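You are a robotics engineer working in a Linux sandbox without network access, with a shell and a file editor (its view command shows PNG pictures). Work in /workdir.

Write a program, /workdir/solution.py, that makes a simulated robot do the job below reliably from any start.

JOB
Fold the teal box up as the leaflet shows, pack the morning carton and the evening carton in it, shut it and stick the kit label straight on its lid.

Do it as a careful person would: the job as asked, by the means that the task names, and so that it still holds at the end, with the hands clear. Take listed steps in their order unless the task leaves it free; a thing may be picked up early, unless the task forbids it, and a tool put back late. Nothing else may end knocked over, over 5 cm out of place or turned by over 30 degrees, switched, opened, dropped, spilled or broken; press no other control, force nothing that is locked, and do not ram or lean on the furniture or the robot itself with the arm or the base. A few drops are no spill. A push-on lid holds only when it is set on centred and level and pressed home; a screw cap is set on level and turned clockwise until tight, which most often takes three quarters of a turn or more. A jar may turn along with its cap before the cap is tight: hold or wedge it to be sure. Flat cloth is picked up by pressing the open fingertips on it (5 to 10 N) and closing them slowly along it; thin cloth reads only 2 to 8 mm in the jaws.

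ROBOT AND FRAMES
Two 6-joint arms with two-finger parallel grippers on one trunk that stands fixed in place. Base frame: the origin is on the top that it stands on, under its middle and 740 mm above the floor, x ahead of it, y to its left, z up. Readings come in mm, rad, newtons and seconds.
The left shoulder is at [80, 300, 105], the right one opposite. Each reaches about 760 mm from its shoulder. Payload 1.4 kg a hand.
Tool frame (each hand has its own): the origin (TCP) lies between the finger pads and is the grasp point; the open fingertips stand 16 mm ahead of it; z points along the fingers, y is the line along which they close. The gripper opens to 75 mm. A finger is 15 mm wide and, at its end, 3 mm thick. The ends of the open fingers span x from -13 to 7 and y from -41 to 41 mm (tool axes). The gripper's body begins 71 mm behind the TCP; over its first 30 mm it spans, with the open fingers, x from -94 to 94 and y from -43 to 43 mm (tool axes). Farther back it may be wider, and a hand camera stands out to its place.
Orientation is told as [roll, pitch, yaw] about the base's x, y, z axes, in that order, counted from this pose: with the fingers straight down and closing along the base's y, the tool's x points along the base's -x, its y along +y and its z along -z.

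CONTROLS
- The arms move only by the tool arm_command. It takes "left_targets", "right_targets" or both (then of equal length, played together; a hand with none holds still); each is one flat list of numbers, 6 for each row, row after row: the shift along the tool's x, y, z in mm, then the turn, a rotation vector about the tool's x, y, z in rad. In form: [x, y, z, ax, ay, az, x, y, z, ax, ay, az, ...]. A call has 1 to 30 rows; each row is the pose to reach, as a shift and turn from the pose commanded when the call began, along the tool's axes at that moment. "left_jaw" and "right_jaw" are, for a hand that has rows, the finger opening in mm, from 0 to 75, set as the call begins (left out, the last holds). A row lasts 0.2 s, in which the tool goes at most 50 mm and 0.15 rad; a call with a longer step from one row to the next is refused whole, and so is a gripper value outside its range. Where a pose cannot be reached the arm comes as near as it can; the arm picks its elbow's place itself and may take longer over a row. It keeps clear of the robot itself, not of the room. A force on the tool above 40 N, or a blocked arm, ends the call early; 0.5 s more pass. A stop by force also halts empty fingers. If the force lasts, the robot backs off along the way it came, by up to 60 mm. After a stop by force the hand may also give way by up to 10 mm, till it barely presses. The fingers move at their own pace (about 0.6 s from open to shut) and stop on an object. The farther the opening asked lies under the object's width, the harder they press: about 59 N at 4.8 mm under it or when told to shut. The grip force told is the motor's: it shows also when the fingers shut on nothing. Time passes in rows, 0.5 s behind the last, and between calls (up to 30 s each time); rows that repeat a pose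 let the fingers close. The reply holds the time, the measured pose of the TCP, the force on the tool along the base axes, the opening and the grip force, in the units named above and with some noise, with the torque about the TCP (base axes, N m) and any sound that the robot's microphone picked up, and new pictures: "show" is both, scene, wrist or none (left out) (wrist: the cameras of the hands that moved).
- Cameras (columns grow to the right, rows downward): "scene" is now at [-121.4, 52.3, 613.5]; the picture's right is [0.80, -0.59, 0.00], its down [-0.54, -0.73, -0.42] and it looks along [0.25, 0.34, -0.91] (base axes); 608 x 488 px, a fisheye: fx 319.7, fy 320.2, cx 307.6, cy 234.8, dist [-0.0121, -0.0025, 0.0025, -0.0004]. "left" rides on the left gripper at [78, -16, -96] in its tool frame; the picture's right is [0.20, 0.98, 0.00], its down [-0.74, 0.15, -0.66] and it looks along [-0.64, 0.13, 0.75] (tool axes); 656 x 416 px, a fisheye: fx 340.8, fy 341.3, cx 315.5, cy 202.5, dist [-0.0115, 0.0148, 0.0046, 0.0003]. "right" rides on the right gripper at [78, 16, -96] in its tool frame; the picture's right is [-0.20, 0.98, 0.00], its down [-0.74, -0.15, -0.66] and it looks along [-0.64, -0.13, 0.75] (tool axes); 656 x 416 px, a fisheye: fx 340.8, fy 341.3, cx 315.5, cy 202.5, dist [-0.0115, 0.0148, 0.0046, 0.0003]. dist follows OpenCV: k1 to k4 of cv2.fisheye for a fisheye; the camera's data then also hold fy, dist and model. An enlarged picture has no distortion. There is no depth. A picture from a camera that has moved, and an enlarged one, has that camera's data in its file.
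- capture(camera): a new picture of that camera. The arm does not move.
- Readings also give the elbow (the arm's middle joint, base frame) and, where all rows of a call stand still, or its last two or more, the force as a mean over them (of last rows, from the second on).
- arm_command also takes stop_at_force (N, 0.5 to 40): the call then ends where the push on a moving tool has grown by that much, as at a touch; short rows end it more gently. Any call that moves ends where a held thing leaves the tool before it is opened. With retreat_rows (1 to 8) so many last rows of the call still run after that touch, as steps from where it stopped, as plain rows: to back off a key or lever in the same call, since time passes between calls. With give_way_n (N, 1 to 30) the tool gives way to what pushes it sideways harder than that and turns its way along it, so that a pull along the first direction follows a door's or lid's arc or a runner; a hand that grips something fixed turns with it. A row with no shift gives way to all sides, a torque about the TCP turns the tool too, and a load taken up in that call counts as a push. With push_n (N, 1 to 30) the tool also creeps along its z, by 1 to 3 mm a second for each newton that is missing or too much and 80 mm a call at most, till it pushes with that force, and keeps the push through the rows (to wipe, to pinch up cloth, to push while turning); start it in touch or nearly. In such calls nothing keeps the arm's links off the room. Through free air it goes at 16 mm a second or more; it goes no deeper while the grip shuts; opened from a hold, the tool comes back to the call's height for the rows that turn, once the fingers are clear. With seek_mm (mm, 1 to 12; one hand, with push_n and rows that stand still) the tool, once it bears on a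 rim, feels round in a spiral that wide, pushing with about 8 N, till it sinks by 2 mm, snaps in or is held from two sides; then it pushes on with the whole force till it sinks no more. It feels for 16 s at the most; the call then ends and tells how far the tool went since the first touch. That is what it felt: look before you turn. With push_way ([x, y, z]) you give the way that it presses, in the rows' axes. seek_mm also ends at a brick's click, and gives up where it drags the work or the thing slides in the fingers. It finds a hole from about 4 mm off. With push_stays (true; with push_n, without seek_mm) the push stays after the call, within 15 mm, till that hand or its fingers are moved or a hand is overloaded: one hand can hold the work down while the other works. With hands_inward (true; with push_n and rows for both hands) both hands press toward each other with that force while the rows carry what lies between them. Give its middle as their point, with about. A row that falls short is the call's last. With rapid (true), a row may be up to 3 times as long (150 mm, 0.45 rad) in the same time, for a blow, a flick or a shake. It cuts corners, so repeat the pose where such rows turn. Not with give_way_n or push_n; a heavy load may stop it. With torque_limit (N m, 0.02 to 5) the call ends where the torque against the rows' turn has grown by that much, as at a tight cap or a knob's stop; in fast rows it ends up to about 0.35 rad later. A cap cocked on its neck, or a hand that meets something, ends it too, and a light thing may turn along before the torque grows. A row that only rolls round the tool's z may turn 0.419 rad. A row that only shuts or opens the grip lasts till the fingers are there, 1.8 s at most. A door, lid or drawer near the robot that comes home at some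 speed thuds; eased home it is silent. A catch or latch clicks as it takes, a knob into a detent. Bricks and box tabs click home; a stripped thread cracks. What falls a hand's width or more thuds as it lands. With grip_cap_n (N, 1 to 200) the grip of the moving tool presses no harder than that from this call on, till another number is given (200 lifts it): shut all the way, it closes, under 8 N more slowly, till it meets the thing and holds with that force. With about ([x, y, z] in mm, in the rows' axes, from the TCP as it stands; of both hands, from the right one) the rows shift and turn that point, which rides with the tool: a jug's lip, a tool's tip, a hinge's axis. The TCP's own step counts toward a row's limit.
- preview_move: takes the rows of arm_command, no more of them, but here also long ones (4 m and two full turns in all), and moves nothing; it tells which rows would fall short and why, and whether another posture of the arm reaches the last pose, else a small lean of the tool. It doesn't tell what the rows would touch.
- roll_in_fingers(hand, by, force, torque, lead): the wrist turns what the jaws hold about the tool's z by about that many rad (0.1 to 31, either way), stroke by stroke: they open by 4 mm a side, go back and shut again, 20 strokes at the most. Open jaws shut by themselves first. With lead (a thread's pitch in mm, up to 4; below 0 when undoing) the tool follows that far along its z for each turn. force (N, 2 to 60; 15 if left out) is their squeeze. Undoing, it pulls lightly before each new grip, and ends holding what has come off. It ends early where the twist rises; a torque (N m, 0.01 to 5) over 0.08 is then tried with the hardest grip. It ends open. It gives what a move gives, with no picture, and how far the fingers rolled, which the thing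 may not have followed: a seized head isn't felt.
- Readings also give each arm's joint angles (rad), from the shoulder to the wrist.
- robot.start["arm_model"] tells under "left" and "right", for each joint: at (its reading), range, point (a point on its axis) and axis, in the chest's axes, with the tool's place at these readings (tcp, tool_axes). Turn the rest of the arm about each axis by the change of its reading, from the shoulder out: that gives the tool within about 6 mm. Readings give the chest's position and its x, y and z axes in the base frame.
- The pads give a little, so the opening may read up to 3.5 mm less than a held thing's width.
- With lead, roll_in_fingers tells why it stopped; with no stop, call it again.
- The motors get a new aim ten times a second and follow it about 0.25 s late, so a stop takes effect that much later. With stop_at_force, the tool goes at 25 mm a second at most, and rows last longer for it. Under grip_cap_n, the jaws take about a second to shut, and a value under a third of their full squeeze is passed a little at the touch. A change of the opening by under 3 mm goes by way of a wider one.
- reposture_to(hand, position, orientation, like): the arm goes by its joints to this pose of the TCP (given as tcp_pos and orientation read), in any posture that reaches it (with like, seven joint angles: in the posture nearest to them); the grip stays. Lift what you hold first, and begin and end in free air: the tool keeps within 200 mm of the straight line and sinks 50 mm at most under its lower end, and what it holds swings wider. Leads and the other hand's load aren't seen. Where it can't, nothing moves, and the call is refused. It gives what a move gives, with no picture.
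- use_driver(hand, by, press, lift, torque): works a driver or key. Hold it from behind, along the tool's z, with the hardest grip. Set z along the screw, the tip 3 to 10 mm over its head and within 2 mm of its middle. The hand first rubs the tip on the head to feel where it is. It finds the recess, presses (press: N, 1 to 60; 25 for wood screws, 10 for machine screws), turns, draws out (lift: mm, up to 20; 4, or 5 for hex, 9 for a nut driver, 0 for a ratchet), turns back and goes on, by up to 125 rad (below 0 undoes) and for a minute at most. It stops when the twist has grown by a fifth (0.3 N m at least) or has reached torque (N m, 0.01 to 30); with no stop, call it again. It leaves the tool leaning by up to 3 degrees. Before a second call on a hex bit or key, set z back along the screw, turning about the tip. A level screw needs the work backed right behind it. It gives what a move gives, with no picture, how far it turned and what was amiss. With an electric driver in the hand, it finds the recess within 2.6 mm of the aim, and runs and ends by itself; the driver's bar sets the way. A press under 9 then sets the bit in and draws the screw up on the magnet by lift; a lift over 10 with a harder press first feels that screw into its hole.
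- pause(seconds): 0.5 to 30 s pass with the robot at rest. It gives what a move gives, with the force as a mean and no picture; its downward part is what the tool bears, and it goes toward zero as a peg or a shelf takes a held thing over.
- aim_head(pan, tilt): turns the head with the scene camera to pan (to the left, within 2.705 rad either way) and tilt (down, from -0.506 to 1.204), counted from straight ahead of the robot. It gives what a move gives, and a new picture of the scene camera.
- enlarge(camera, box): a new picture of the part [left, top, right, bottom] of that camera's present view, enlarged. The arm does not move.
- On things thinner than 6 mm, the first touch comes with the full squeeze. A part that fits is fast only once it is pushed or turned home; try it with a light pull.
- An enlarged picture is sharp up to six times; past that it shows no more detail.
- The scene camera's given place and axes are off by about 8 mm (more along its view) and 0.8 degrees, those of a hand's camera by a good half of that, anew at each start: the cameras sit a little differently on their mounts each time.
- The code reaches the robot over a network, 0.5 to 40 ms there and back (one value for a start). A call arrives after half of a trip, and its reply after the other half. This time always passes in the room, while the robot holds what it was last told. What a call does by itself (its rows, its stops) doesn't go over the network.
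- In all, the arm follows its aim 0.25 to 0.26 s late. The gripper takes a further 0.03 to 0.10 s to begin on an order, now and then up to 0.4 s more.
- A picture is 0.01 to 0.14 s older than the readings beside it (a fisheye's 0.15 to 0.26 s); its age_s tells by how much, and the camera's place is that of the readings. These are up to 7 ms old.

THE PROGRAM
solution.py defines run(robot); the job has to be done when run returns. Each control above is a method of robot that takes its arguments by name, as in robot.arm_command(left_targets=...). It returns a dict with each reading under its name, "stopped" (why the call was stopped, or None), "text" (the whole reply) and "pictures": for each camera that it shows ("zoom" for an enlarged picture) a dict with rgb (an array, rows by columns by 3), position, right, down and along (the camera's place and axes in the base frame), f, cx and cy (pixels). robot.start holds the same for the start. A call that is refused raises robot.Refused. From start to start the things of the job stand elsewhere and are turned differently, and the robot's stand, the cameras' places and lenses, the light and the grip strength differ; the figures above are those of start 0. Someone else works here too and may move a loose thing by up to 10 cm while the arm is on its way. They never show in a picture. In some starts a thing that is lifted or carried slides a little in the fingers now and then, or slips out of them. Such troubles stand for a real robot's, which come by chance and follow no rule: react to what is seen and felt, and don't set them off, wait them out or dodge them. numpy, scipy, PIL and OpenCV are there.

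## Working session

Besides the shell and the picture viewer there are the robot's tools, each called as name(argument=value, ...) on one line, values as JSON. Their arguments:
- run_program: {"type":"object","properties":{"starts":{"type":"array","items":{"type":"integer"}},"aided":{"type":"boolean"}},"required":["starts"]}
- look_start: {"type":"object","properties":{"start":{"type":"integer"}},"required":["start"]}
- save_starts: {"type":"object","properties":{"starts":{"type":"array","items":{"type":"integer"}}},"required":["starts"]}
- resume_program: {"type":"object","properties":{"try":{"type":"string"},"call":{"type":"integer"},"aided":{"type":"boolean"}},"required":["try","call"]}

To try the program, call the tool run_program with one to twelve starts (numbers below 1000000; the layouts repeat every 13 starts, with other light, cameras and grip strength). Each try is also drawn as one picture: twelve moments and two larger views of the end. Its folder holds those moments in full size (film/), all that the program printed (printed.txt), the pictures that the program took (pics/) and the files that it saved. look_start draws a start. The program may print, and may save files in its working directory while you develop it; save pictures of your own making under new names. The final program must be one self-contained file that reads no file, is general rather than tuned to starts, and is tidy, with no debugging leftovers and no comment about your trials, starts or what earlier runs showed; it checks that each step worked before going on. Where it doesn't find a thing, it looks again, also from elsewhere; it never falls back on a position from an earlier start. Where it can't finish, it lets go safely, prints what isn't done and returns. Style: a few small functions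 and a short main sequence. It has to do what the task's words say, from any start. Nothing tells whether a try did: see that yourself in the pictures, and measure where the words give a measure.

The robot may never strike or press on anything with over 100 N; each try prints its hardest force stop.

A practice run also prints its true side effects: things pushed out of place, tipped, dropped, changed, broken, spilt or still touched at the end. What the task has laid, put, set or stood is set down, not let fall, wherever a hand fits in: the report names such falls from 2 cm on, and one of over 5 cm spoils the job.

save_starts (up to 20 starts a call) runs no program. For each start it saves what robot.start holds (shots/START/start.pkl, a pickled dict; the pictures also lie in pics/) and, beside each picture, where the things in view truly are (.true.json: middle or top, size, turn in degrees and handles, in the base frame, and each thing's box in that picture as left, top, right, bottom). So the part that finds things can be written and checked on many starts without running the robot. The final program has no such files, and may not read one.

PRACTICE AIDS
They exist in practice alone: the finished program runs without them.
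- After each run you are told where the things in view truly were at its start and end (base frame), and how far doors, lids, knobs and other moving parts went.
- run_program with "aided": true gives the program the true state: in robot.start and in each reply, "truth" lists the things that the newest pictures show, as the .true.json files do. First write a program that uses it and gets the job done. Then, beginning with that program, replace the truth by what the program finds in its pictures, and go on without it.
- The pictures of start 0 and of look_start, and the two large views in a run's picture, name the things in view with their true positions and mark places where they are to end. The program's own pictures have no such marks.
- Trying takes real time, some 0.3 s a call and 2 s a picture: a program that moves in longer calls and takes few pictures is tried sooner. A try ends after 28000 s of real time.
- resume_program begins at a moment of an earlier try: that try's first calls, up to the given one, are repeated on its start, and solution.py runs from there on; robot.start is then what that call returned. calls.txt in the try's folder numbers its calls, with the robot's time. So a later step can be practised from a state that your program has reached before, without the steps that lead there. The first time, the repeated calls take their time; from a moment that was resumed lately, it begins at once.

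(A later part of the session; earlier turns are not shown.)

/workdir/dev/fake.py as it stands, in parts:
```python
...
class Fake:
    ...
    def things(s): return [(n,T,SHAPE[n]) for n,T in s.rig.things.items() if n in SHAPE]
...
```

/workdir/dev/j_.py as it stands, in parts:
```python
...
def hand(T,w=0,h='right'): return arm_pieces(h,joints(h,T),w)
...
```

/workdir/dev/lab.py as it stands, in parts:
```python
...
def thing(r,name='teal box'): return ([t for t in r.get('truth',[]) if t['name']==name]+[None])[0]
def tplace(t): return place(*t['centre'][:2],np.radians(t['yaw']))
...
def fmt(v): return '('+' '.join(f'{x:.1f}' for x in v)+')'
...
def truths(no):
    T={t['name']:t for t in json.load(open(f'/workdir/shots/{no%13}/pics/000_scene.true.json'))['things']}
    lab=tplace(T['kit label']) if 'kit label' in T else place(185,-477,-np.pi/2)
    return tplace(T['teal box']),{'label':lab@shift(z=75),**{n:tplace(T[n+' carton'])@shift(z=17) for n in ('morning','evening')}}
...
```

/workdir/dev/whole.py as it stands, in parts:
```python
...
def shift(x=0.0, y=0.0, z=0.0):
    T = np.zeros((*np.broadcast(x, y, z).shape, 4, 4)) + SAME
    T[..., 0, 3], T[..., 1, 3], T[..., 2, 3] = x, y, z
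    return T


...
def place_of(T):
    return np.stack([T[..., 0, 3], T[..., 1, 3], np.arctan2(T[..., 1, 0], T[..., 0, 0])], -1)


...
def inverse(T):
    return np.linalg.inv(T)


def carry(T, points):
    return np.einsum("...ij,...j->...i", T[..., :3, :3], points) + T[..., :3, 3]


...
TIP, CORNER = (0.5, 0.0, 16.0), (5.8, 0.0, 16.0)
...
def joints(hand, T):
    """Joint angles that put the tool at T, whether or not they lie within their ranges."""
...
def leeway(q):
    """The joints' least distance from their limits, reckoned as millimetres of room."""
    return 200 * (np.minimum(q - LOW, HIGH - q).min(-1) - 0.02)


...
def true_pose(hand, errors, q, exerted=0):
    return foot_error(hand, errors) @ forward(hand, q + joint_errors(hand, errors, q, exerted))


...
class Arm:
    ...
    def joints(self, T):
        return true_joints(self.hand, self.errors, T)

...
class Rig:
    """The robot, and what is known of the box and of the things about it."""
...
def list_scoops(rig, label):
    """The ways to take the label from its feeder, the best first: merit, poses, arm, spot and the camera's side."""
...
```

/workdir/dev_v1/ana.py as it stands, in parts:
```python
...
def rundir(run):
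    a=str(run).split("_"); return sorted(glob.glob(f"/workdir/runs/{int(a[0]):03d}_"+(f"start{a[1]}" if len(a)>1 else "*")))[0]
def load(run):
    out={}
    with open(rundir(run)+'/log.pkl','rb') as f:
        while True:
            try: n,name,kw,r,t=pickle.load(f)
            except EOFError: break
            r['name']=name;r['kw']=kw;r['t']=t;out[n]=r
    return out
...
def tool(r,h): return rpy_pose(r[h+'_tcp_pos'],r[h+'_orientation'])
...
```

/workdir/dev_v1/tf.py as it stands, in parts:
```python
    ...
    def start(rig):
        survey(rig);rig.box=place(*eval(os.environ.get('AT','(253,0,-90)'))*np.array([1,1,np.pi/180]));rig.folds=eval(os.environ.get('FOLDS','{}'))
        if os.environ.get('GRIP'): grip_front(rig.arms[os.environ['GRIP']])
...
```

```bash
cd /workdir/dev; sed -n '/^BALLS/,$p' kin.py | head -120; cat lab.py
```

```text
BALLS = np.array([(4, -18, 0, -28, 26), (3, 0, 0, 0, 37), (2, 74, 0, 68, 36), (2, 12, 0, 16, 44), (4, 82, -15, -107, 18),
                  (4, -44, 0, -115, 38), *((4, x, y, -74, r) for x, r in ((-77, 24), (-11, 30)) for y in (-25, 25)),
                  *((1, x, 0, 60, 40) for x in (65, 130, 195)), (1, 0, 0, 0, 55),
                  *((0, 0, 0, z, 41) for z in (200, 150, 100, 50)), (0, 0, 0, 0, 50)], float)
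HAND_BALLS, FOREARM_BALLS, UPPER_BALLS = np.s_[..., :10, :], np.s_[..., [2, 3, 10, 11, 12], :], np.s_[..., 14:19, :]
# The same for the arms' feet and for the head's mast: middle and radius.
BODY = np.array([*((60, y, z, r) for y in (300, -300) for z, r in ((70, 64), (0, 88))), (0, 0, 15, 55),
                 *((24 - 0.31 * z, 0, z, 28) for z in range(70, 400, 30))], float)


def links(hand, q):
    """Frames of shoulder, elbow, wrist, hand root and tool at the joint angles q."""
    s, q = SIDE[hand], np.moveaxis(q, -1, 0)
    shoulder = shift(60, 300 * s, 105) @ turn("z", -s * q[0]) @ shift(20) @ turn("y", q[1])
    elbow = shoulder @ shift(z=UPPER_ARM) @ turn("y", q[2] - np.pi / 2)
    wrist = elbow @ shift(245, 0, 60) @ turn("y", q[3])
    root = wrist @ shift(WRIST) @ turn("z", s * (q[4] - np.pi / 2))
    tool = root @ turn("x", -s * q[5]) @ (shift(HAND, 0, -CRANK) @ turn("y", np.pi / 2))
    return shoulder, elbow, wrist, root, tool


def forward(hand, q):
    return links(hand, q)[-1]


def joints(hand, T):
    """Joint angles that put the tool at T, whether or not they lie within their ranges."""
    s = SIDE[hand]
    x, y, z = np.moveaxis(carry(T, [-CRANK, 0, -HAND]) - [60, 300 * s, 105], -1, 0)
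    R = turn("z", -np.arctan2(y, x)) @ T
    swing, pitch = np.arcsin(np.clip(R[..., 1, 2], -1, 1)), np.arctan2(R[..., 0, 2], R[..., 2, 2]) % (2 * np.pi) - np.pi / 2
    out, up = np.hypot(x, y) - 20 - WRIST * np.cos(pitch), z + WRIST * np.sin(pitch)
    bend = np.arccos(np.clip((out**2 + up**2 - UPPER_ARM**2 - FOREARM**2) / (2 * UPPER_ARM * FOREARM), -1, 1))
    lean = np.arctan2(out, up) - np.arctan2(FOREARM * np.sin(bend), UPPER_ARM + FOREARM * np.cos(bend))
    elbow, R = bend + FOREARM_BEND, turn("z", -swing) @ turn("y", -pitch) @ R
    roll = np.arctan2(R[..., 1, 0], -R[..., 2, 0])
    return np.stack([-s * np.arctan2(y, x), lean, elbow, pitch - lean - elbow + np.pi / 2, np.pi / 2 + s * swing, -s * roll], -1)


def levers(hand, q):
    """How the fingertips move with each joint, in metres for a radian."""
    shoulder, elbow, wrist, root, tool = (F[..., :3, :] for F in links(hand, q))
    s, foot = SIDE[hand], shoulder[..., 3] * Z + [60, 300 * SIDE[hand], 0]
    axes = np.stack([-s * unit(foot * Z), shoulder[..., 1], elbow[..., 1], wrist[..., 1], s * root[..., 2], -s * root[..., 0]], -2)
    pivots = np.stack([foot] + [F[..., 3] for F in (shoulder, elbow, wrist, root, root)], -2)
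    return 1e-3 * np.cross(axes, carry(tool, TIP)[..., None, :] - pivots)


def within_ranges(hand, q):
    """Brings joint angles within their ranges; the other joints make up for that at the fingertips as far as they can."""
    tips = carry(forward(hand, q), TIP)
    for _ in range(4):
        q = np.clip(q, LOW + 0.03, HIGH - 0.03)
        free = levers(hand, q) * (np.minimum(q - LOW, HIGH - q) > 0.031)[..., None]
        miss = 1e-3 * (tips - carry(forward(hand, q), TIP))
        q = q + np.einsum("...ji,...j->...i", np.linalg.pinv(free, 0.1), miss).clip(-0.1, 0.1)
    return np.clip(q, LOW + 0.03, HIGH - 0.03)


def give(hand, q, push):
    """How far the soft joints give way when the fingertips exert a force, short of where the arm would count as blocked."""
    arms = levers(hand, q)
    angles = np.einsum("...ij,...j->...i", arms, push) / STIFFNESS
    return angles / np.maximum(length(np.einsum("...ij,...i->...j", arms, angles)) / 0.078, 1)[..., None]


def balls(hand, q, more=()):
    """Middles and radii of the balls that cover an arm."""
    table = np.vstack([BALLS, *more])
    middles = carry(np.stack(links(hand, q), -3)[..., table[:, 0].astype(int), :, :], table[:, 1:4] * [1, SIDE[hand], 1])
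    return as_balls(middles, table[:, 4:])


def as_balls(points, radius=0):
    return np.concatenate([points, 0 * points[..., :1] + radius], -1)


def seen_from(T, spheres):
    return as_balls(carry(inverse(T)[..., None, :, :], spheres[..., :3]), spheres[..., 3:])


def gap(a, b):
    a, b = a[..., :, None, :], b[..., None, :, :]
    return (length(a[..., :3] - b[..., :3]) - a[..., 3] - b[..., 3]).min((-1, -2))


def block_gap(a, middle, half):
    beyond = np.abs(a[..., :3] - middle) - half
    return (length(np.maximum(beyond, 0)) + np.minimum(beyond.max(-1), 0) - a[..., 3]).min(-1)


def plate_gap(a):
    """The least gap between balls and the plates that the arms stand on."""
    return block_gap(np.where([0, 1, 0, 0], np.abs(a), a), (60, 300, 0), (42, 106, 73))


def body_gap(own):
    """The least gap between a hand and its own upper arm, or between an arm and the robot's fixed parts."""
    return np.min([gap(own[HAND_BALLS], own[UPPER_BALLS]), gap(own[..., :13, :], BODY), plate_gap(own[HAND_BALLS])], 0)


def post_gap(a, posts):
    """The least gap between balls and upright posts, which are given by x, y, radius, height and taper."""
    a = a[..., None, :]
    aside = length(a[..., :2] - posts[:, :2]) - posts[:, 2] + posts[:, 4] * a[..., 2]
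    return (np.maximum(aside / np.hypot(1, posts[:, 4]), a[..., 2] - posts[:, 3]) - a[..., 3]).min((-1, -2), initial=999)


def leeway(q):
    """The joints' least distance from their limits, reckoned as millimetres of room."""
    return 200 * (np.minimum(q - LOW, HIGH - q).min(-1) - 0.02)


def rpy_pose(p, rpy):
    return frame(Rotation.from_euler("xyz", rpy).as_matrix() @ DOWN, p)


def pose_rpy(T):
    return Rotation.from_matrix(T[:3, :3] @ DOWN).as_euler("xyz")
"""development helpers"""
import pickle, os, re, glob, time, json, numpy as np
import whole
from whole import *
from rig0 import Rec
np.set_printoptions(precision=1,suppress=True,linewidth=200)
LONG={'front wall':'front','back wall':'back','tuck flap':'tuck','outer wall':'outer','wall top':'top','inner wall':'inner','lid wing':'wing'}
def pname(n):
    n=n.replace('teal box ','')
    for a,b in LONG.items(): n=n.replace(a,b)
    return n
def short(n): return n if n in ('lid','tuck') else n[0].upper() if ' ' not in n else n[0]+''.join(w[0] for w in n.split()[1:]).upper()
def angles(r): return {pname(t['name']):t['now'] for t in r.get('truth',[]) if 'now' in t and t['name'].startswith('teal')}
def thing(r,name='teal box'): return ([t for t in r.get('truth',[]) if t['name']==name]+[None])[0]
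def tplace(t): return place(*t['centre'][:2],np.radians(t['yaw']))
def fl(F): return ' '.join(f'{short(k)}{v:.0f}' for k,v in sorted(F.items()) if abs(v)>1.5 and not(abs(v-89.5)<2.2 and k[-3:] in('ear','ter','ner','top')))
def tline(r):
    b=thing(r)
    return (f"box{[int(v) for v in b['centre']]}{b['yaw']:.0f}/{b['tilt']} ".replace(', ',',') if b else '')+fl(angles(r))
def fmt(v): return '('+' '.join(f'{x:.1f}' for x in v)+')'
NO=lambda:int(re.search(r'start(\d+)',os.getcwd()).group(1))
def truths(no):
    T={t['name']:t for t in json.load(open(f'/workdir/shots/{no%13}/pics/000_scene.true.json'))['things']}
    lab=tplace(T['kit label']) if 'kit label' in T else place(185,-477,-np.pi/2)
    return tplace(T['teal box']),{'label':lab@shift(z=75),**{n:tplace(T[n+' carton'])@shift(z=17) for n in ('morning','evening')}}
class Stop(Exception): pass
class Lab(Rig):
    fake=False;upto='';troubles=0;most=2;limit=9e9
    def __init__(s,robot):
        super().__init__(robot if s.fake else Rec(robot)); s.out=open('out.txt','w');s.stage=0;s.true={};s.gauge=SAME;s.t0=time.time();Lab.one=s
        if s.fake: robot.rig=s
        if robot.start['clock']>0.5:
            d=pickle.load(open(min(glob.glob(f'/workdir/dev/saves/{NO()}_*.pkl'),key=lambda f:abs(float(f.split('_')[-1][:-4])-robot.start['clock'])),'rb'));s.robot.n=d.pop('n')
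            for h,a in d.pop('arms').items(): a['load']=a['load'] or [];s.arms[h].__dict__.update(a);s.arms[h].hear(robot.start)
            s.__dict__.update(d);s.mover=None;s.skipping=True;s.troubles=0
    def skip(s,stage,args):
        name=stage.__name__+''.join('_'+a for a in args if isinstance(a,str))
        if getattr(s,'skipping',0) and name!=s.stage: return True
        s.skipping=False;s.stage=name;s.save(name)
        if s.upto and name.startswith(s.upto): raise Stop
    def failed(s):
        import traceback,sys;e=sys.exc_info()[1];print('TROUBLE',str(e)[:230],[t.name for t in traceback.extract_tb(e.__traceback__)[2:] if t.name not in('perform','fold','check','play','take_up')],file=s.out,flush=True);s.note('then',*s.arms.values());s.troubles+=1
        if s.fake: print('TROUBLE',e)
        if s.troubles>s.most:
            if not s.fake: s.robot.capture(camera='scene');look_at(s,s.card())
            raise Stop
    def note(rig,tag,*arms,point=TIP,box=False):
        o=''
        if rig.fake: rig.robot.report(tag)
        for a in arms:
            I=inverse(rig.box);w=a.where(point)
            o+=f'{a.hand[0]}:{fmt(w)} e{fmt(w-a.where(point,a.goal))} F{fmt(a.mirror*(I[:3,:3]@a.felt))} w{a.width:.1f} '
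        if box:
            B,F,q,P=rig.fitted;T=rig.robot.angles;o+=f'q{q:.2f} B{fmt(place_of(B)*[1,1,57.3])} '
            if rig.robot.box: o+=f'err{fmt(place_of(inverse(rig.gauge@tplace(rig.robot.box))@B)*[1,1,57.3])} '
            o+=' '.join(f'{short(k)}{F[k]:.0f}'+(f'/{T[k]:.0f}' if k in T else '') for k in P)
        print(f'[{rig.robot.n}]',tag,o,tline(rig.state) if arms else '',*rig.robot.__dict__.pop('heard',[]),file=rig.out,flush=True)
    def save(s,name):
        if s.fake or s.robot.n in (0,getattr(s,'saved',0)) and name==getattr(s,'savedname',name): return
        if s.gauge is SAME and s.robot.box and s.borders is not None: s.gauge=s.box@inverse(tplace(s.robot.box));print('gauge',fmt(place_of(s.gauge)*[1,1,57.3]),file=s.out)
        s.call('pause',seconds=.5);s.saved,s.savedname=s.robot.n,name
        d={k:v for k,v in s.__dict__.items() if k not in ('robot','state','arms','out','t0')};d['n']=s.robot.n
        d['scene']=View(s.scene.lens,s.scene_error)
        d['arms']={h:{k:v for k,v in a.__dict__.items() if k!='rig'} for h,a in s.arms.items()}
        pickle.dump(d,open(f'{s.state["clock"]:.1f}.save','wb'));print(f'=== call {s.robot.n} t={s.state["clock"]:.0f} real={time.time()-s.t0:.0f} {name}',file=s.out,flush=True)
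        if time.time()-s.t0>s.limit: raise Stop
def run(robot,upto='',most=2,limit=9e9):
    whole.Rig=Lab;Lab.upto,Lab.most,Lab.limit=upto,most,limit
    try: whole.run(robot);print('END',file=Lab.one.out,flush=True)
    except Stop: pass
    except Exception:
        import traceback;traceback.print_exc(file=Lab.one.out);Lab.one.out.flush()
        if Lab.fake: raise
def zoom(arm,point,half=45):
    v=View(pickle.load(open(f'/workdir/shots/{NO()%13}/start.pkl','rb'))['pictures'][arm.hand]);u=v.pixels(arm.mirror[[1,0,2]]*point,mount(arm.hand)@from_row(arm.errors[16:]))
    arm.rig.robot.enlarge(camera=arm.hand,box=np.r_[u-half,u+half].astype(int).tolist())
def trial(f):
    def run(robot,*a):
        rig=Lab(robot)
        try: f(rig)
        except Exception:
            import traceback;traceback.print_exc(file=rig.out);rig.out.flush()
    return run
```

```bash
cd /workdir/dev; cat calls.py; cat show.py; tail -22 ../runs/077_start50/out.txt | cut -c1-220
```

```text
"""calls.py RUN A B: truth and forces per call"""
from ana import *
from lab import tline
L=load(sys.argv[1])
for n in range(int(sys.argv[2]),int(sys.argv[3])+1):
    r=L[n]
    if 'left_force' in r: print(n,r['name'],r['clock'],*[f"{h[0]}:{np.round(r[h+'_tcp_pos'])} F{r[h+'_force']} w{r[h+'_gripper_width']}" for h in SIDE],tline(r),r['stopped'] or '')
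"""show.py RUN COLS WIDTH calls... : pictures of these calls from the run's log -> pics/m.png"""
from ana import *
L=load(sys.argv[1]);ims=[]
for a in sys.argv[4:] or [n for n in L if L[n]['name'] in ('enlarge','capture')]:
    n=int(a);im=lp(L[n])['rgb'].copy();w=int(sys.argv[3]);im=cv2.resize(im,(w,im.shape[0]*w//im.shape[1]),interpolation=cv2.INTER_AREA);cv2.putText(im,str(n),(3,14),0,.5,(255,255,0));ims.append(im)
mont(ims,int(sys.argv[2]),int(sys.argv[3]))
[620] search label 0.35 [  90. -472. -170.]  
[624] search label 0.28 [ 70. 344. -40.]  
[628] search label 0.26 [ 110. -344.   10.]  
[632] search label 0.35 [  90. -472. -170.]  
[636] search label 0.25 [  74.  348. -140.]  
[640] search label 0.26 [  98. -364.  170.]  
[644] search label 0.34 [  86. -448.   10.]  
[648] search label 0.36 [  78. -352. -140.]  
TROUBLE not to be seen: label ['take_label', 'approach', 'search']
[651] then l:(235.4 -118.2 207.9) e(1.0 1.4 -0.8) F(-0.3 -0.4 0.6) w0.0 r:(407.9 301.0 209.2) e(-1.4 2.6 0.5) F(0.2 -0.3 0.4) w50.0  B91 F84 lI86 lT93 lW100 lid91 rW97 tuck88
[652] located q0.93 B(303.9 122.0 -123.0) err(-0.1 2.5 -0.8) B92/91 
[654] search label 0.24 [  90. -352.  170.]  
[658] search label 0.35 [  90. -472. -170.]  
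[662] search label 0.28 [ 70. 344. -40.]  
[666] search label 0.27 [ 106. -340.   10.]  
[670] search label 0.35 [  90. -472. -170.]  
[674] search label 0.27 [  74.  352. -140.]  
[678] search label 0.25 [  98. -364.  170.]  
[682] search label 0.34 [  86. -448.   10.]  
[686] search label 0.34 [  78. -352. -140.]  
TROUBLE not to be seen: label ['take_label', 'approach', 'search']
[689] then l:(235.7 -117.0 208.1) e(1.3 2.7 -0.6) F(-0.4 -0.6 0.6) w0.0 r:(409.0 298.9 207.0) e(-0.2 0.3 -1.7) F(0.2 -0.6 0.9) w50.0  B91 F84 lI86 lT93 lW100 lid91 rW97 tuck88
2:Leaflet: 1 flat, 2 front+back walls up, 3 ears in, 4 outer side walls up, 5 inner walls rolled over (tabs in slots), 6 wings+tuck flap folded, 7 lid shut (wings, flap inside), 8 label on lid, long side front-to-back, drawn ~+20 mm right of the middle.
3-Box frame: truth yaw = local +x (right), front = -y. Base 176x103x3.
4-truth lists only ~10 box parts nearest to the hands. mujoco python is installed locally (2 cpus), no matplotlib, no gcc.
5-Arm = YAM. dev/kin.py has exact FK/IK. Vertical tool only reaches z<~150 (J4 limit). solution.py may import /workdir/dev while developing (cwd = run folder). dev/rig0.py Rec logs calls to log.pkl; dev/ana.py loads; dev/mont.py RUN COLS WIDTH nums -> pics/m.png. Sim runs ~ real time, picture ~2 s. run_program replies are long: write logs to out.txt, not print.
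6-Finger (tool frame): tip z=16, x -5..+6.5; straight edge x=+7; slanted edge (-5,16)->(-50,-32)->(-95,-58); root z=-65; finger thickness 2-3 at tip, 7 at z=-11, 26 at z=-58 (inner face ~flat); plate z -65..-92, x -97..7,y+-43; motor cyl r29 about x=-44 to z=-166; camera cube ~26mm at x 70..105, z -95..-130 on stalk.
7-Starts of one run_program call run in parallel. Each start's reply costs ~1.6k tokens.
8-Arm tracking = friction dead band per joint ~[5,12,(-7..+15),7,5,8] mrad; vertical stiffness ~0.6 N/mm. After a force stop the commanded pose is "on the row's line as far as the tool got". reposture_to sets the commanded pose absolutely.
--
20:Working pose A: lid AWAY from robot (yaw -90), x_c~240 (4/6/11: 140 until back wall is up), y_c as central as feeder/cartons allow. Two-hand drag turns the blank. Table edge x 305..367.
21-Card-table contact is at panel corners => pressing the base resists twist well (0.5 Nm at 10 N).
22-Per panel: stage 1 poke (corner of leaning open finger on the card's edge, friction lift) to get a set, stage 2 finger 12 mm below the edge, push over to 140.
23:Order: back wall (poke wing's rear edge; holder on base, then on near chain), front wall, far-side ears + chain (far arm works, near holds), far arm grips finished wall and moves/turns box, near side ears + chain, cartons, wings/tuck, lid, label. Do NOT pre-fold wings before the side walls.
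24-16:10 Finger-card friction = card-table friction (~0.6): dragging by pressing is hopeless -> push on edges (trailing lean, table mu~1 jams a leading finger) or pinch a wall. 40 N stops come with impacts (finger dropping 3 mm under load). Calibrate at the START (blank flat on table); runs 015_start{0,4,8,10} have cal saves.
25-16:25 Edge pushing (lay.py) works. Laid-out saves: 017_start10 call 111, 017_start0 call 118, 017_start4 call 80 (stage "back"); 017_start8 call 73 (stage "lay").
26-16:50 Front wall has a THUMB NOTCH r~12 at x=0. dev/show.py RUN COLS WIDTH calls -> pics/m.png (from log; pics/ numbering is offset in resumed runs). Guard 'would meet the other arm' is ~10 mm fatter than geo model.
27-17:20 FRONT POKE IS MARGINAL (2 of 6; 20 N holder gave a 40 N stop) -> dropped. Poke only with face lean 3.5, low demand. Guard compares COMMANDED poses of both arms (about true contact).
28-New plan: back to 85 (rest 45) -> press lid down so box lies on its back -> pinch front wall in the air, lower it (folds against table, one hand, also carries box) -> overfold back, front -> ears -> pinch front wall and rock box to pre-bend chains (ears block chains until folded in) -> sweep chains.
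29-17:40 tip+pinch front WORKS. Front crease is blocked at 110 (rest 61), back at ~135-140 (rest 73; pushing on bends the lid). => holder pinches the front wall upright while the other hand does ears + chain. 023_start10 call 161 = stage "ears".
--
--
66:## run 075 (aided 12 starts, 48 min): start 1 whole job; 5 all but label; 3,7,10,12 up to lid; 0,6,11 packing; 2,9 first side; 4 lid creased.
67-## 04:10 fixes 1-10 from run 075 written (make_room, carton_room, best_place global...), run 076 = starts 26,28..38
```

```bash
cd /workdir/dev; grep -n -B6 -A6 "scooped" ../runs/077_start50/out.txt | cut -c1-200; grep -B4 -A8 "scooped" ../runs/076_start37/out.txt | cut -c1-200;  grep -B4 -A8 "scooped" ../runs/075_start1/out.txt | cut -c1-200; cat ana.py; cat l_.py | head -30
```

```text
296-[591] lid [85 96 22  0 70  9  0] [-2.8 -5.2  1.6] r:(33.4 -14.7 59.4) e(10.4 13.1 -8.1) F(-0.5 -1.3 -7.9) w69.9  box[314,120,2]-123/0 F84 lI86 lT93 lW100 lid91 rW97 tuck88
297-[597] located q0.92 B(303.9 122.0 -123.0) err(-0.1 2.5 -0.7) B92/91 lid90/91 
298-=== call 598 t=1502 real=2568 shut_box
299-=== call 599 t=1503 real=2569 place_label
300-[599] grasp 52 16 right [-10.5 -30.5 -30. ] 45  
301-[602] hand sees label 90.87 [2. 0. 0.]  
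302:[603] scooped r:(578.9 207.1 94.7) e(1.0 0.9 1.0) F(0.1 -1.2 1.0) w49.9  box[314,120,2]-123/0 B91 F84 lI86 lT93 lW100 lid91 tuck88
303-TROUBLE stopped in row 2 (right hand): the force on the tool passed its limit at 40 N (the readings are from after the stop); the commanded pose is now the measured one ['take_label', 'move']
304-[605] then l:(232.8 -120.2 207.8) e(0.0 0.0 0.0) F(-0.0 0.0 0.0) w0.0 r:(575.0 199.2 91.5) e(0.0 0.0 0.0) F(0.0 0.0 0.0) w0.1  box[314,120,2]-123/0 B91 F84 lI86 lT93 lW100 lid91 tuck88 <605:stoppe
305-[609] located q0.93 B(303.9 122.1 -123.0) err(-0.1 2.5 -0.7) B92/91 
306-[609] grasp 52 16 right [-10.5 -30.5 -30. ] 45  
307-[612] hand sees label 0.33 None  
308-[615] search label 0.24 [  90. -352.  170.]  
=== call 570 t=1434 real=2454 shut_box
=== call 571 t=1435 real=2455 stick_label
[571] grasp 27 -9 right [-10.5 -30.5 -30. ] 45  
[574] hand sees label 90.89 [3. 1. 0.]  
[575] scooped r:(402.3 443.6 94.0) e(-0.2 -0.0 0.3) F(-1.8 1.7 -2.7) w50.4  box[378,86,2]-158/0 F84 lW89 lid88 tuck87
[579] located q0.80 B(367.0 88.7 -157.6) err(-0.5 2.8 -0.5) B83/84 
[581] located q0.76 B(367.0 88.9 -157.5) err(-0.5 2.6 -0.4) B83/84 
[582] label 70.61 [ 0.1  4.  -7. ]  
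[584] presser 16 (15, 12, -45)  
[586] pinned r:(25.9 32.7 72.3) e(-0.9 -2.7 8.8) F(-0.0 -0.1 -1.8) w0.0 l:(-10.1 0.9 62.1) e(-2.1 0.9 -1.4) F(0.3 -0.3 -5.8) w0.2  box[381,87,2]-158/0 B84 F84 lW89 lid99 rW92 tuck80
[588] presser 11 (45, -12, 45)  
[596] label 90.90 [  3.9   4.9 -10. ]  
END
[542] hand sees label 30.44 None  
[545] search label 90.79 [229. 172.  94.]  
[545] grasp 62 16 right [-15. -33. -90.] 75  
[548] hand sees label 50.49 [-3.  2. -1.]  
[549] scooped r:(-241.4 -5.4 97.0) e(0.8 0.2 -3.2) F(-0.5 -0.1 0.0) w49.3  box[247,-83,2]-94/0 B84 F84 lW94 lid99 rW94 tuck80
[553] located q0.84 B(248.7 -80.0 -94.0) err(0.1 -0.2 -0.0) B84/84 
[555] located q0.82 B(248.6 -80.0 -94.1) err(0.1 -0.4 -0.0) B84/84 
[556] label 80.64 [1. 1. 0.]  
[558] presser 18 (30, -12, 0)  
[560] pinned r:(35.5 32.5 64.1) e(-0.5 -1.0 0.6) F(1.5 0.0 0.9) w0.0 l:(-7.9 -2.1 64.9) e(0.1 -2.1 1.4) F(0.1 0.3 -6.1) w0.2  box[247,-83,2]-94/0 B84 F83 lW94 lid98 rW94 tuck80
[562] presser 18 (30, 12, 0)  
[570] label 90.89 [ 2.  0. -2.]  
END
import sys,glob,pickle,json,numpy as np,cv2
sys.path.insert(0,'/workdir/dev')
from PIL import Image
from kin import *
from rig0 import project
from mont import mont
def rundir(run):
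    a=str(run).split("_"); return sorted(glob.glob(f"/workdir/runs/{int(a[0]):03d}_"+(f"start{a[1]}" if len(a)>1 else "*")))[0]
def load(run):
    out={}
    with open(rundir(run)+'/log.pkl','rb') as f:
        while True:
            try: n,name,kw,r,t=pickle.load(f)
            except EOFError: break
            r['name']=name;r['kw']=kw;r['t']=t;out[n]=r
    return out
def pic(run,n,cam=None):
    f=sorted(glob.glob(f'{rundir(run)}/pics/{n:03d}_{cam or "*"}.png'))[0]
    p=json.load(open(f[:-3]+'json'));p={k:(np.array(v) if isinstance(v,list) else v) for k,v in p.items()};p['rgb']=np.array(Image.open(f).convert('RGB'));return p
def tool(r,h): return rpy_pose(r[h+'_tcp_pos'],r[h+'_orientation'])
def ortho(p,T,xr,yr,s=3,grid=10):
    xs=np.arange(xr[0],xr[1],1/s);ys=np.arange(yr[1],yr[0],-1/s)
    X,Y=np.meshgrid(xs,ys);uv=project(p,carry(T,np.stack([X,Y,0*X],-1))).astype(np.float32)
    im=cv2.remap(p['rgb'],uv[...,0],uv[...,1],cv2.INTER_CUBIC)
    if grid:
        o=im.copy()
        for x in range(int(np.ceil(xr[0]/grid))*grid,xr[1],grid):
            u=int((x-xr[0])*s);cv2.line(o,(u,0),(u,len(ys)),(255,0,0) if x%(5*grid)==0 else (255,255,0),1)
        for y in range(int(np.ceil(yr[0]/grid))*grid,yr[1],grid):
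            v=int((yr[1]-y)*s);cv2.line(o,(0,v),(len(xs),v),(255,0,0) if y%(5*grid)==0 else (255,255,0),1)
        im=cv2.addWeighted(im,.75,o,.25,0)
        for x in range(int(np.ceil(xr[0]/grid/5))*grid*5,xr[1],grid*5): cv2.putText(im,str(x),(int((x-xr[0])*s)+2,12),0,.4,(255,0,255))
        for y in range(int(np.ceil(yr[0]/grid/5))*grid*5,yr[1],grid*5): cv2.putText(im,str(y),(2,int((yr[1]-y)*s)-2),0,.4,(255,0,255))
    return im

def lp(r,cam=None):
    c=cam or list(r['pictures'])[0]; p=dict(r['pictures'][c]); p['rgb']=cv2.imdecode(p['png'],1); return p
def truebox(r):
    t=[x for x in r['truth'] if x['name']=='teal box'][0]
    return shift(*t['centre'][:2],0)@turn('z',np.radians(t['yaw']))
from lab import *
from PIL import Image
for d in sorted(glob.glob('/workdir/runs/074_*')):
    no=int(d.split('start')[1]);fs=sorted(glob.glob(d+'/pics/*.png'));o=[]
    T=truths(no)[1]
    def V(f):
        j=json.load(open(f[:-4]+'.json'));j['rgb']=np.array(Image.open(f).convert('RGB'));return View(j)
    v=V([f for f in fs if 'scene' in f][1])
    for n in ('morning','label'):
        s,P=match(v,n,shift(150,0,TOPS[n]),700,range(0,360,10),4);o.append(f'{n} {s:.2f} {length((P-T[n])[:2,3]):.0f}')
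    z=[f for f in fs if 'zoom' in f]
    for n,f in (('morning',z[1]),('label',z[3])):
        v=V(f);P=recognise(v,n,T[n],45);o.append(f'{v.score:.2f}')
    print(no,*o,'| old',*re.findall(r'search (?:morning|label) (\S+)',open(d+'/out.txt').read())[:2])
```

```bash
cd /workdir/dev; cat > m_.py <<'E'
from ana import *
from lab import *
import re
for run,a,b in (('77_50',602,607),('76_37',574,579),('75_1',548,553)):
    L=load(run);d=rundir(run)
    sv=pickle.load(open(sorted(glob.glob(d+'/*.save'),key=lambda f:float(f.split('/')[-1][:-5]))[-1],'rb'))
    err=sv['arms']['right']['errors'];G=sv['gauge']
    lab0=None
    print(run)
    for n in range(a-2,b+1):
        r=L[n]
        if 'right_force' not in r: continue
        t=thing(r,'kit label')
        if lab0 is None and t: lab0=G@tplace(t)@shift(z=75); print([ (x['name'],x.get('centre'),x.get('size'),x.get('yaw')) for x in r['truth'] if 'feed' in x['name'] or 'label' in x['name']])
        T=true_pose('right',err,joints('right',tool(r,'right')));w=r['right_gripper_width']
        if lab0 is None: continue
        I=inverse(lab0)@T
        print(n,r['name'][:5],r['clock'],'w',w,'tips',fmt(carry(I,(0.5,w/2,16))),fmt(carry(I,(0.5,-w/2,16))),'F',r['right_force'],t and (t['centre'],t['yaw'],t.get('tilt')),(r['stopped'] or '')[:20])
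E
python3 m_.py; python3 show.py 77_50 2 656 602 612
```

```text
77_50
[('kit label', [185.0, -477.0, 75.0], [60.0, 85.0, 0.0], -90.0), ('label feeder', [225.0, -477.0, 38.0], [120.0, 118.0, 75.0], -90.0)]
600 arm_c 1507.1 w 49.9 tips (-16.8 -29.5 95.1) (-34.3 -60.5 60.1) F [0.0, -2.3, 1.7] ([185.0, -477.0, 75.0], -90.0, 0) 
601 pause 1508.2 w 49.9 tips (-16.8 -29.6 95.0) (-34.3 -60.6 60.0) F [-0.4, -1.3, 1.0] ([185.0, -477.0, 75.0], -90.0, 0) 
603 arm_c 1513.5 w 49.9 tips (9.5 -2.9 37.3) (-8.3 -33.3 1.9) F [-1.4, 0.1, -1.6] ([186.0, -477.0, 83.0], -90.0, 0) 
604 arm_c 1514.9 w 13.8 tips (-4.4 -25.4 9.4) (-9.4 -33.8 -0.3) F [0.0, -1.0, 0.9] ([185.0, -477.0, 82.0], -90.0, 0) 
605 arm_c 1515.8 w 0.1 tips (-6.9 -22.5 16.5) (-6.9 -22.5 16.4) F [0.1, -0.4, -0.5] ([164.0, -515.0, 76.0], -174.0, 14) stopped in row 2 (ri
606 arm_c 1520.2 w 50.0 tips (-17.2 -30.3 94.7) (-34.8 -61.2 59.6) F [1.9, -0.7, -2.5] ([123.0, -528.0, 0.0], 3.0, 180) 
607 repos 1520.9 w 50.0 tips (-17.9 -29.5 97.1) (-35.3 -60.5 62.0) F [-0.1, 0.9, -1.8] ([123.0, -528.0, 0.0], 3.0, 180) 
76_37
[('kit label', [185.0, -477.0, 75.0], [60.0, 85.0, 0.0], -90.0), ('label feeder', [225.0, -477.0, 38.0], [120.0, 118.0, 75.0], -90.0)]
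572 arm_c 1439.9 w 50.4 tips (-18.0 -30.5 94.5) (-35.7 -61.8 59.1) F [0.3, -2.2, 1.2] ([185.0, -477.0, 75.0], -90.0, 0) 
573 pause 1440.9 w 50.4 tips (-17.9 -30.5 94.5) (-35.6 -61.7 59.1) F [-0.5, -1.8, 1.8] ([185.0, -477.0, 75.0], -90.0, 0) 
575 arm_c 1446.3 w 50.4 tips (8.7 -2.3 36.8) (-9.4 -32.6 0.9) F [0.4, 0.1, -2.1] ([185.0, -477.0, 83.0], -90.0, 0) 
576 arm_c 1447.6 w 14.4 tips (-5.6 -24.1 9.2) (-10.9 -32.9 -0.9) F [1.4, -1.3, 1.3] ([199.0, -477.0, 75.0], -98.0, 0) 
577 arm_c 1449.0 w 0.3 tips (-9.4 -26.0 11.2) (-9.5 -26.2 11.0) F [-0.5, 0.5, 5.3] ([201.0, -481.0, 82.0], -105.0, 7) 
578 arm_c 1453.1 w 0.0 tips (-9.0 -10.9 66.4) (-9.0 -10.9 66.4) F [-0.6, 0.4, -2.4] ([204.0, -476.0, 110.0], -109.0, 47) 
75_1
[('kit label', [228.0, 170.0, 75.0], [60.0, 85.0, 0.0], 94.0), ('label feeder', [188.0, 167.0, 38.0], [120.0, 118.0, 75.0], 94.0)]
546 arm_c 1284.6 w 49.3 tips (-29.6 -30.5 75.7) (-42.5 -30.1 28.1) F [3.0, 1.0, 0.4] ([228.0, 170.0, 75.0], 94.0, 0) 
547 pause 1285.6 w 49.3 tips (-29.6 -30.4 75.4) (-42.5 -30.0 27.8) F [0.5, -0.4, 1.7] ([228.0, 170.0, 75.0], 94.0, 0) 
549 arm_c 1289.4 w 49.3 tips (-7.4 -29.7 46.1) (-20.5 -29.1 -1.4) F [0.7, -0.9, -3.0] ([228.0, 170.0, 77.0], 94.0, 0) 
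550 arm_c 1290.7 w 13.6 tips (-15.9 -29.3 13.2) (-19.5 -29.1 0.1) F [0.1, 0.3, 1.5] ([228.0, 170.0, 81.0], 94.0, 0) 
551 arm_c 1292.0 w 0.0 tips (-20.0 -28.9 -0.5) (-20.0 -28.9 -0.5) F [0.2, 3.0, 0.2] ([227.0, 170.0, 78.0], 91.0, 1) 
552 arm_c 1296.1 w 0.0 tips (-20.2 -8.3 64.7) (-20.2 -8.3 64.7) F [0.1, -0.9, -2.9] ([209.0, 166.0, 133.0], 90.0, 21) 
```

View /workdir/pics/m.png

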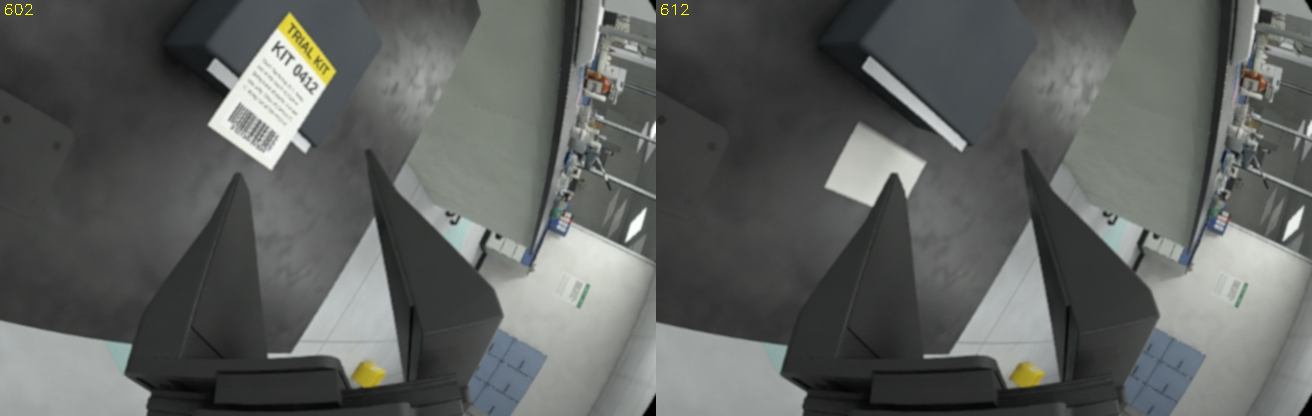

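```bash
cd /workdir/dev; cat > m_.py <<'E'
from ana import *
from lab import *
for run,a,b in (('76_37',579,596),('75_1',553,570)):
    L=load(run);d=rundir(run)
    sv=pickle.load(open(sorted(glob.glob(d+'/*.save'),key=lambda f:float(f.split('/')[-1][:-5]))[-1],'rb'))
    err=sv['arms']['right']['errors'];G=sv['gauge']
    print(run);B=None
    for n in range(a-12,b+1):
        r=L[n]
        B=thing(r) or B
        if 'right_force' not in r or n<a: continue
        t=thing(r,'kit label')
        q=joints('right',tool(r,'right'));T=true_pose('right',err,q);w=r['right_gripper_width']
        I=inverse(G@tplace(B))@T
        print(n,r['name'][:5],'w',w,'tip',fmt(carry(I,TIP)),'az %.0f tilt %.0f roll %.0f'%(np.degrees(np.arctan2(-I[0,2],I[1,2])),np.degrees(np.arccos(-I[2,2])),np.degrees(np.arcsin(I[2,0]))),'lee %.0f'%leeway(q),'F',r['right_force'],t and (fmt(place_of(inverse(tplace(B))@tplace(t))*[1,1,57.3]),t['centre'][2],t.get('tilt')))
class R: pass
import fake
for no in range(13):
    s=pickle.load(open(f'/workdir/shots/{no}/start.pkl','rb'));R.start=s
    rig=Rig(R);rig.box,rig.things=truths(no);rig.things={'label':rig.things['label']}
    o=list_scoops(rig,rig.things['label'])
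    print(no,[(round(m),a.hand[0],round(place_of(sp)[2]*57.3),round(np.degrees(np.arccos(-p[0,2,2]))),c) for m,p,a,sp,c in o[:5]])
E
python3 m_.py
```

```text
76_37
580 arm_c w 0.0 tip (27.5 24.1 128.5) az 150 tilt 60 roll 0 lee 159 F [-2.4, -2.1, 0.3] ('(15.9 -8.6 163.0)', 105.0, 37)
583 arm_c w 0.0 tip (23.3 26.6 112.6) az 157 tilt 60 roll 0 lee 138 F [1.9, 1.5, 1.5] ('(15.4 -12.7 171.0)', 96.0, 26)
584 arm_c w 0.0 tip (27.8 36.0 77.7) az 157 tilt 62 roll -1 lee 127 F [0.5, -0.9, 4.4] ('(17.1 -5.8 170.0)', 75.0, 9)
585 arm_c w 0.0 tip (27.9 35.8 77.6) az 157 tilt 62 roll -2 lee 127 F [-0.7, -1.4, 3.6] ('(16.1 -5.4 170.0)', 74.0, 9)
586 arm_c w 0.0 tip (28.6 35.3 71.3) az 157 tilt 62 roll -2 lee 129 F [-0.3, 0.1, 1.5] ('(17.1 -5.8 170.0)', 66.0, 4)
587 arm_c w 11.9 tip (29.3 33.5 69.6) az 157 tilt 60 roll 0 lee 135 F [-0.3, -0.6, -1.8] ('(17.4 -4.9 170.0)', 62.0, 3)
588 arm_c w 11.9 tip (44.8 76.2 94.4) az 157 tilt 60 roll 0 lee 122 F [2.4, 2.0, -2.4] ('(16.5 -4.5 170.0)', 61.0, 3)
589 arm_c w 0.1 tip (37.3 3.8 91.5) az 106 tilt 46 roll -23 lee 168 F [0.9, 0.2, -0.6] ('(16.9 -3.6 170.0)', 61.0, 3)
590 arm_c w 0.1 tip (33.7 -34.3 65.7) az 106 tilt 46 roll -23 lee 155 F [-0.5, -1.1, -2.2] ('(17.4 -4.9 170.0)', 59.0, 3)
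591 arm_c w 0.1 tip (45.8 -33.9 65.0) az 106 tilt 46 roll -23 lee 153 F [-0.9, -0.6, -3.6] ('(17.4 -4.9 170.0)', 59.0, 3)
592 arm_c w 0.1 tip (44.1 -34.0 97.6) az 106 tilt 46 roll -23 lee 153 F [0.9, -0.1, -2.5] ('(17.4 -4.9 170.0)', 59.0, 3)
593 arm_c w 0.1 tip (217.5 422.8 210.5) az 50 tilt 34 roll -34 lee 89 F [-0.2, 0.9, -3.2] ('(17.1 -5.8 170.0)', 59.0, 3)
594 arm_c w 0.1 tip (217.6 423.0 210.6) az 50 tilt 34 roll -34 lee 89 F [0.5, 0.3, -2.7] ('(17.1 -5.8 170.0)', 59.0, 3)
595 arm_c w 0.1 tip (217.5 423.1 210.9) az 50 tilt 34 roll -34 lee 89 F [0.1, 0.9, -1.9] ('(17.1 -5.8 170.0)', 59.0, 3)
75_1
554 arm_c w 0.0 tip (28.6 31.3 110.0) az 90 tilt 60 roll -0 lee 100 F [4.9, -1.6, 0.2] ('(14.9 2.0 177.0)', 97.0, 35)
557 arm_c w 0.0 tip (30.2 32.6 93.7) az 90 tilt 60 roll -0 lee 100 F [-0.6, -0.1, 2.4] ('(16.8 3.2 177.0)', 81.0, 35)
558 arm_c w 0.0 tip (36.5 32.2 64.1) az 90 tilt 60 roll -0 lee 100 F [-0.2, 1.0, 3.1] ('(16.9 2.2 178.0)', 65.0, 2)
559 arm_c w 0.0 tip (36.5 32.1 64.1) az 90 tilt 60 roll -0 lee 100 F [-0.1, -0.1, 2.2] ('(16.9 2.2 178.0)', 65.0, 2)
560 arm_c w 0.0 tip (35.6 32.1 64.0) az 90 tilt 60 roll -0 lee 99 F [-1.3, -0.6, 3.3] ('(15.9 2.1 178.0)', 65.0, 2)
561 arm_c w 11.7 tip (32.9 30.2 71.9) az 90 tilt 60 roll -0 lee 98 F [0.3, -0.3, -2.1] ('(16.0 1.1 178.0)', 66.0, 3)
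562 arm_c w 11.7 tip (78.1 32.9 96.3) az 90 tilt 60 roll -0 lee 96 F [0.8, 1.1, -1.8] ('(18.0 1.3 178.0)', 60.0, 3)
563 arm_c w 0.2 tip (34.2 -0.7 95.0) az 67 tilt 32 roll -11 lee 148 F [-0.3, -0.3, -0.3] ('(18.0 1.3 178.0)', 60.0, 3)
564 arm_c w 0.2 tip (33.2 -35.2 69.3) az 65 tilt 32 roll -11 lee 113 F [1.5, 0.9, -0.2] ('(18.0 1.3 178.0)', 60.0, 3)
565 arm_c w 0.2 tip (45.1 -33.9 68.0) az 67 tilt 32 roll -11 lee 110 F [0.6, 0.8, -1.7] ('(17.8 2.6 179.0)', 60.0, 3)
566 arm_c w 0.2 tip (46.0 -35.5 98.3) az 67 tilt 32 roll -11 lee 133 F [-0.1, 0.9, -2.1] ('(17.8 2.6 179.0)', 60.0, 3)
567 arm_c w 0.2 tip (294.6 111.3 205.6) az -12 tilt 34 roll -34 lee 84 F [-3.7, 1.9, -4.7] ('(17.8 2.6 179.0)', 60.0, 3)
568 arm_c w 0.2 tip (294.8 111.4 205.8) az -12 tilt 34 roll -34 lee 84 F [-1.5, 1.2, -2.2] ('(17.8 2.6 179.0)', 60.0, 3)
569 arm_c w 0.2 tip (295.0 111.5 206.0) az -12 tilt 34 roll -34 lee 84 F [-1.0, 1.6, -1.9] ('(17.8 2.6 179.0)', 60.0, 3)
0 [(28, 'l', 10, 55, -1), (28, 'l', 0, 55, -1), (28, 'l', -30, 55, -1), (28, 'l', -50, 55, -1), (28, 'l', -40, 55, -1)]
1 [(36, 'r', -80, 75, -1), (36, 'r', -70, 75, -1), (36, 'r', -60, 75, -1), (36, 'r', -90, 75, -1), (32, 'l', 90, 70, 1)]
2 [(36, 'r', -80, 75, -1), (36, 'r', -70, 75, -1), (36, 'r', -90, 75, -1), (31, 'l', 90, 65, 1), (28, 'l', 50, 55, 1)]
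3 [(28, 'l', -70, 55, -1), (28, 'l', -60, 55, -1), (25, 'l', -90, 45, -1), (25, 'l', -80, 45, -1), (25, 'l', -50, 45, -1)]
4 [(28, 'r', -40, 55, 1), (28, 'r', -10, 55, -1), (28, 'r', 30, 55, -1), (28, 'r', -20, 55, -1), (28, 'r', 0, 55, -1)]
5 [(34, 'l', -80, 70, -1), (31, 'l', -70, 60, -1), (28, 'l', -90, 55, -1), (28, 'l', -60, 55, -1), (25, 'l', -50, 45, -1)]
6 [(29, 'l', -90, 75, -1), (28, 'r', 30, 55, -1), (27, 'r', -30, 50, 1), (27, 'r', -10, 50, -1), (27, 'r', 0, 50, -1)]
7 [(36, 'l', -90, 75, -1), (31, 'l', -80, 65, -1), (28, 'l', -70, 55, -1), (21, 'l', -60, 45, -1), (2, 'l', -50, 35, -1)]
8 [(36, 'r', -80, 75, -1), (36, 'r', -70, 75, -1), (36, 'r', -60, 75, -1), (36, 'r', -50, 75, -1), (36, 'r', -90, 75, -1)]
9 [(36, 'r', -80, 75, -1), (36, 'r', -70, 75, -1), (36, 'r', -60, 75, -1), (36, 'r', -50, 75, -1), (36, 'r', -40, 75, -1)]
10 [(26, 'l', 90, 50, 1), (14, 'l', 80, 40, 1), (-2, 'l', 70, 35, 1), (-12, 'l', 60, 30, 1), (-14, 'l', -90, 30, -1)]
11 [(28, 'r', -10, 55, -1), (28, 'r', 0, 55, -1), (27, 'r', -20, 50, -1), (27, 'r', 10, 50, -1), (26, 'r', -60, 50, -1)]
12 [(32, 'l', -90, 70, -1), (28, 'l', -80, 55, -1), (25, 'l', -70, 45, -1), (6, 'l', -60, 40, -1), (-12, 'l', -50, 35, -1)]
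```

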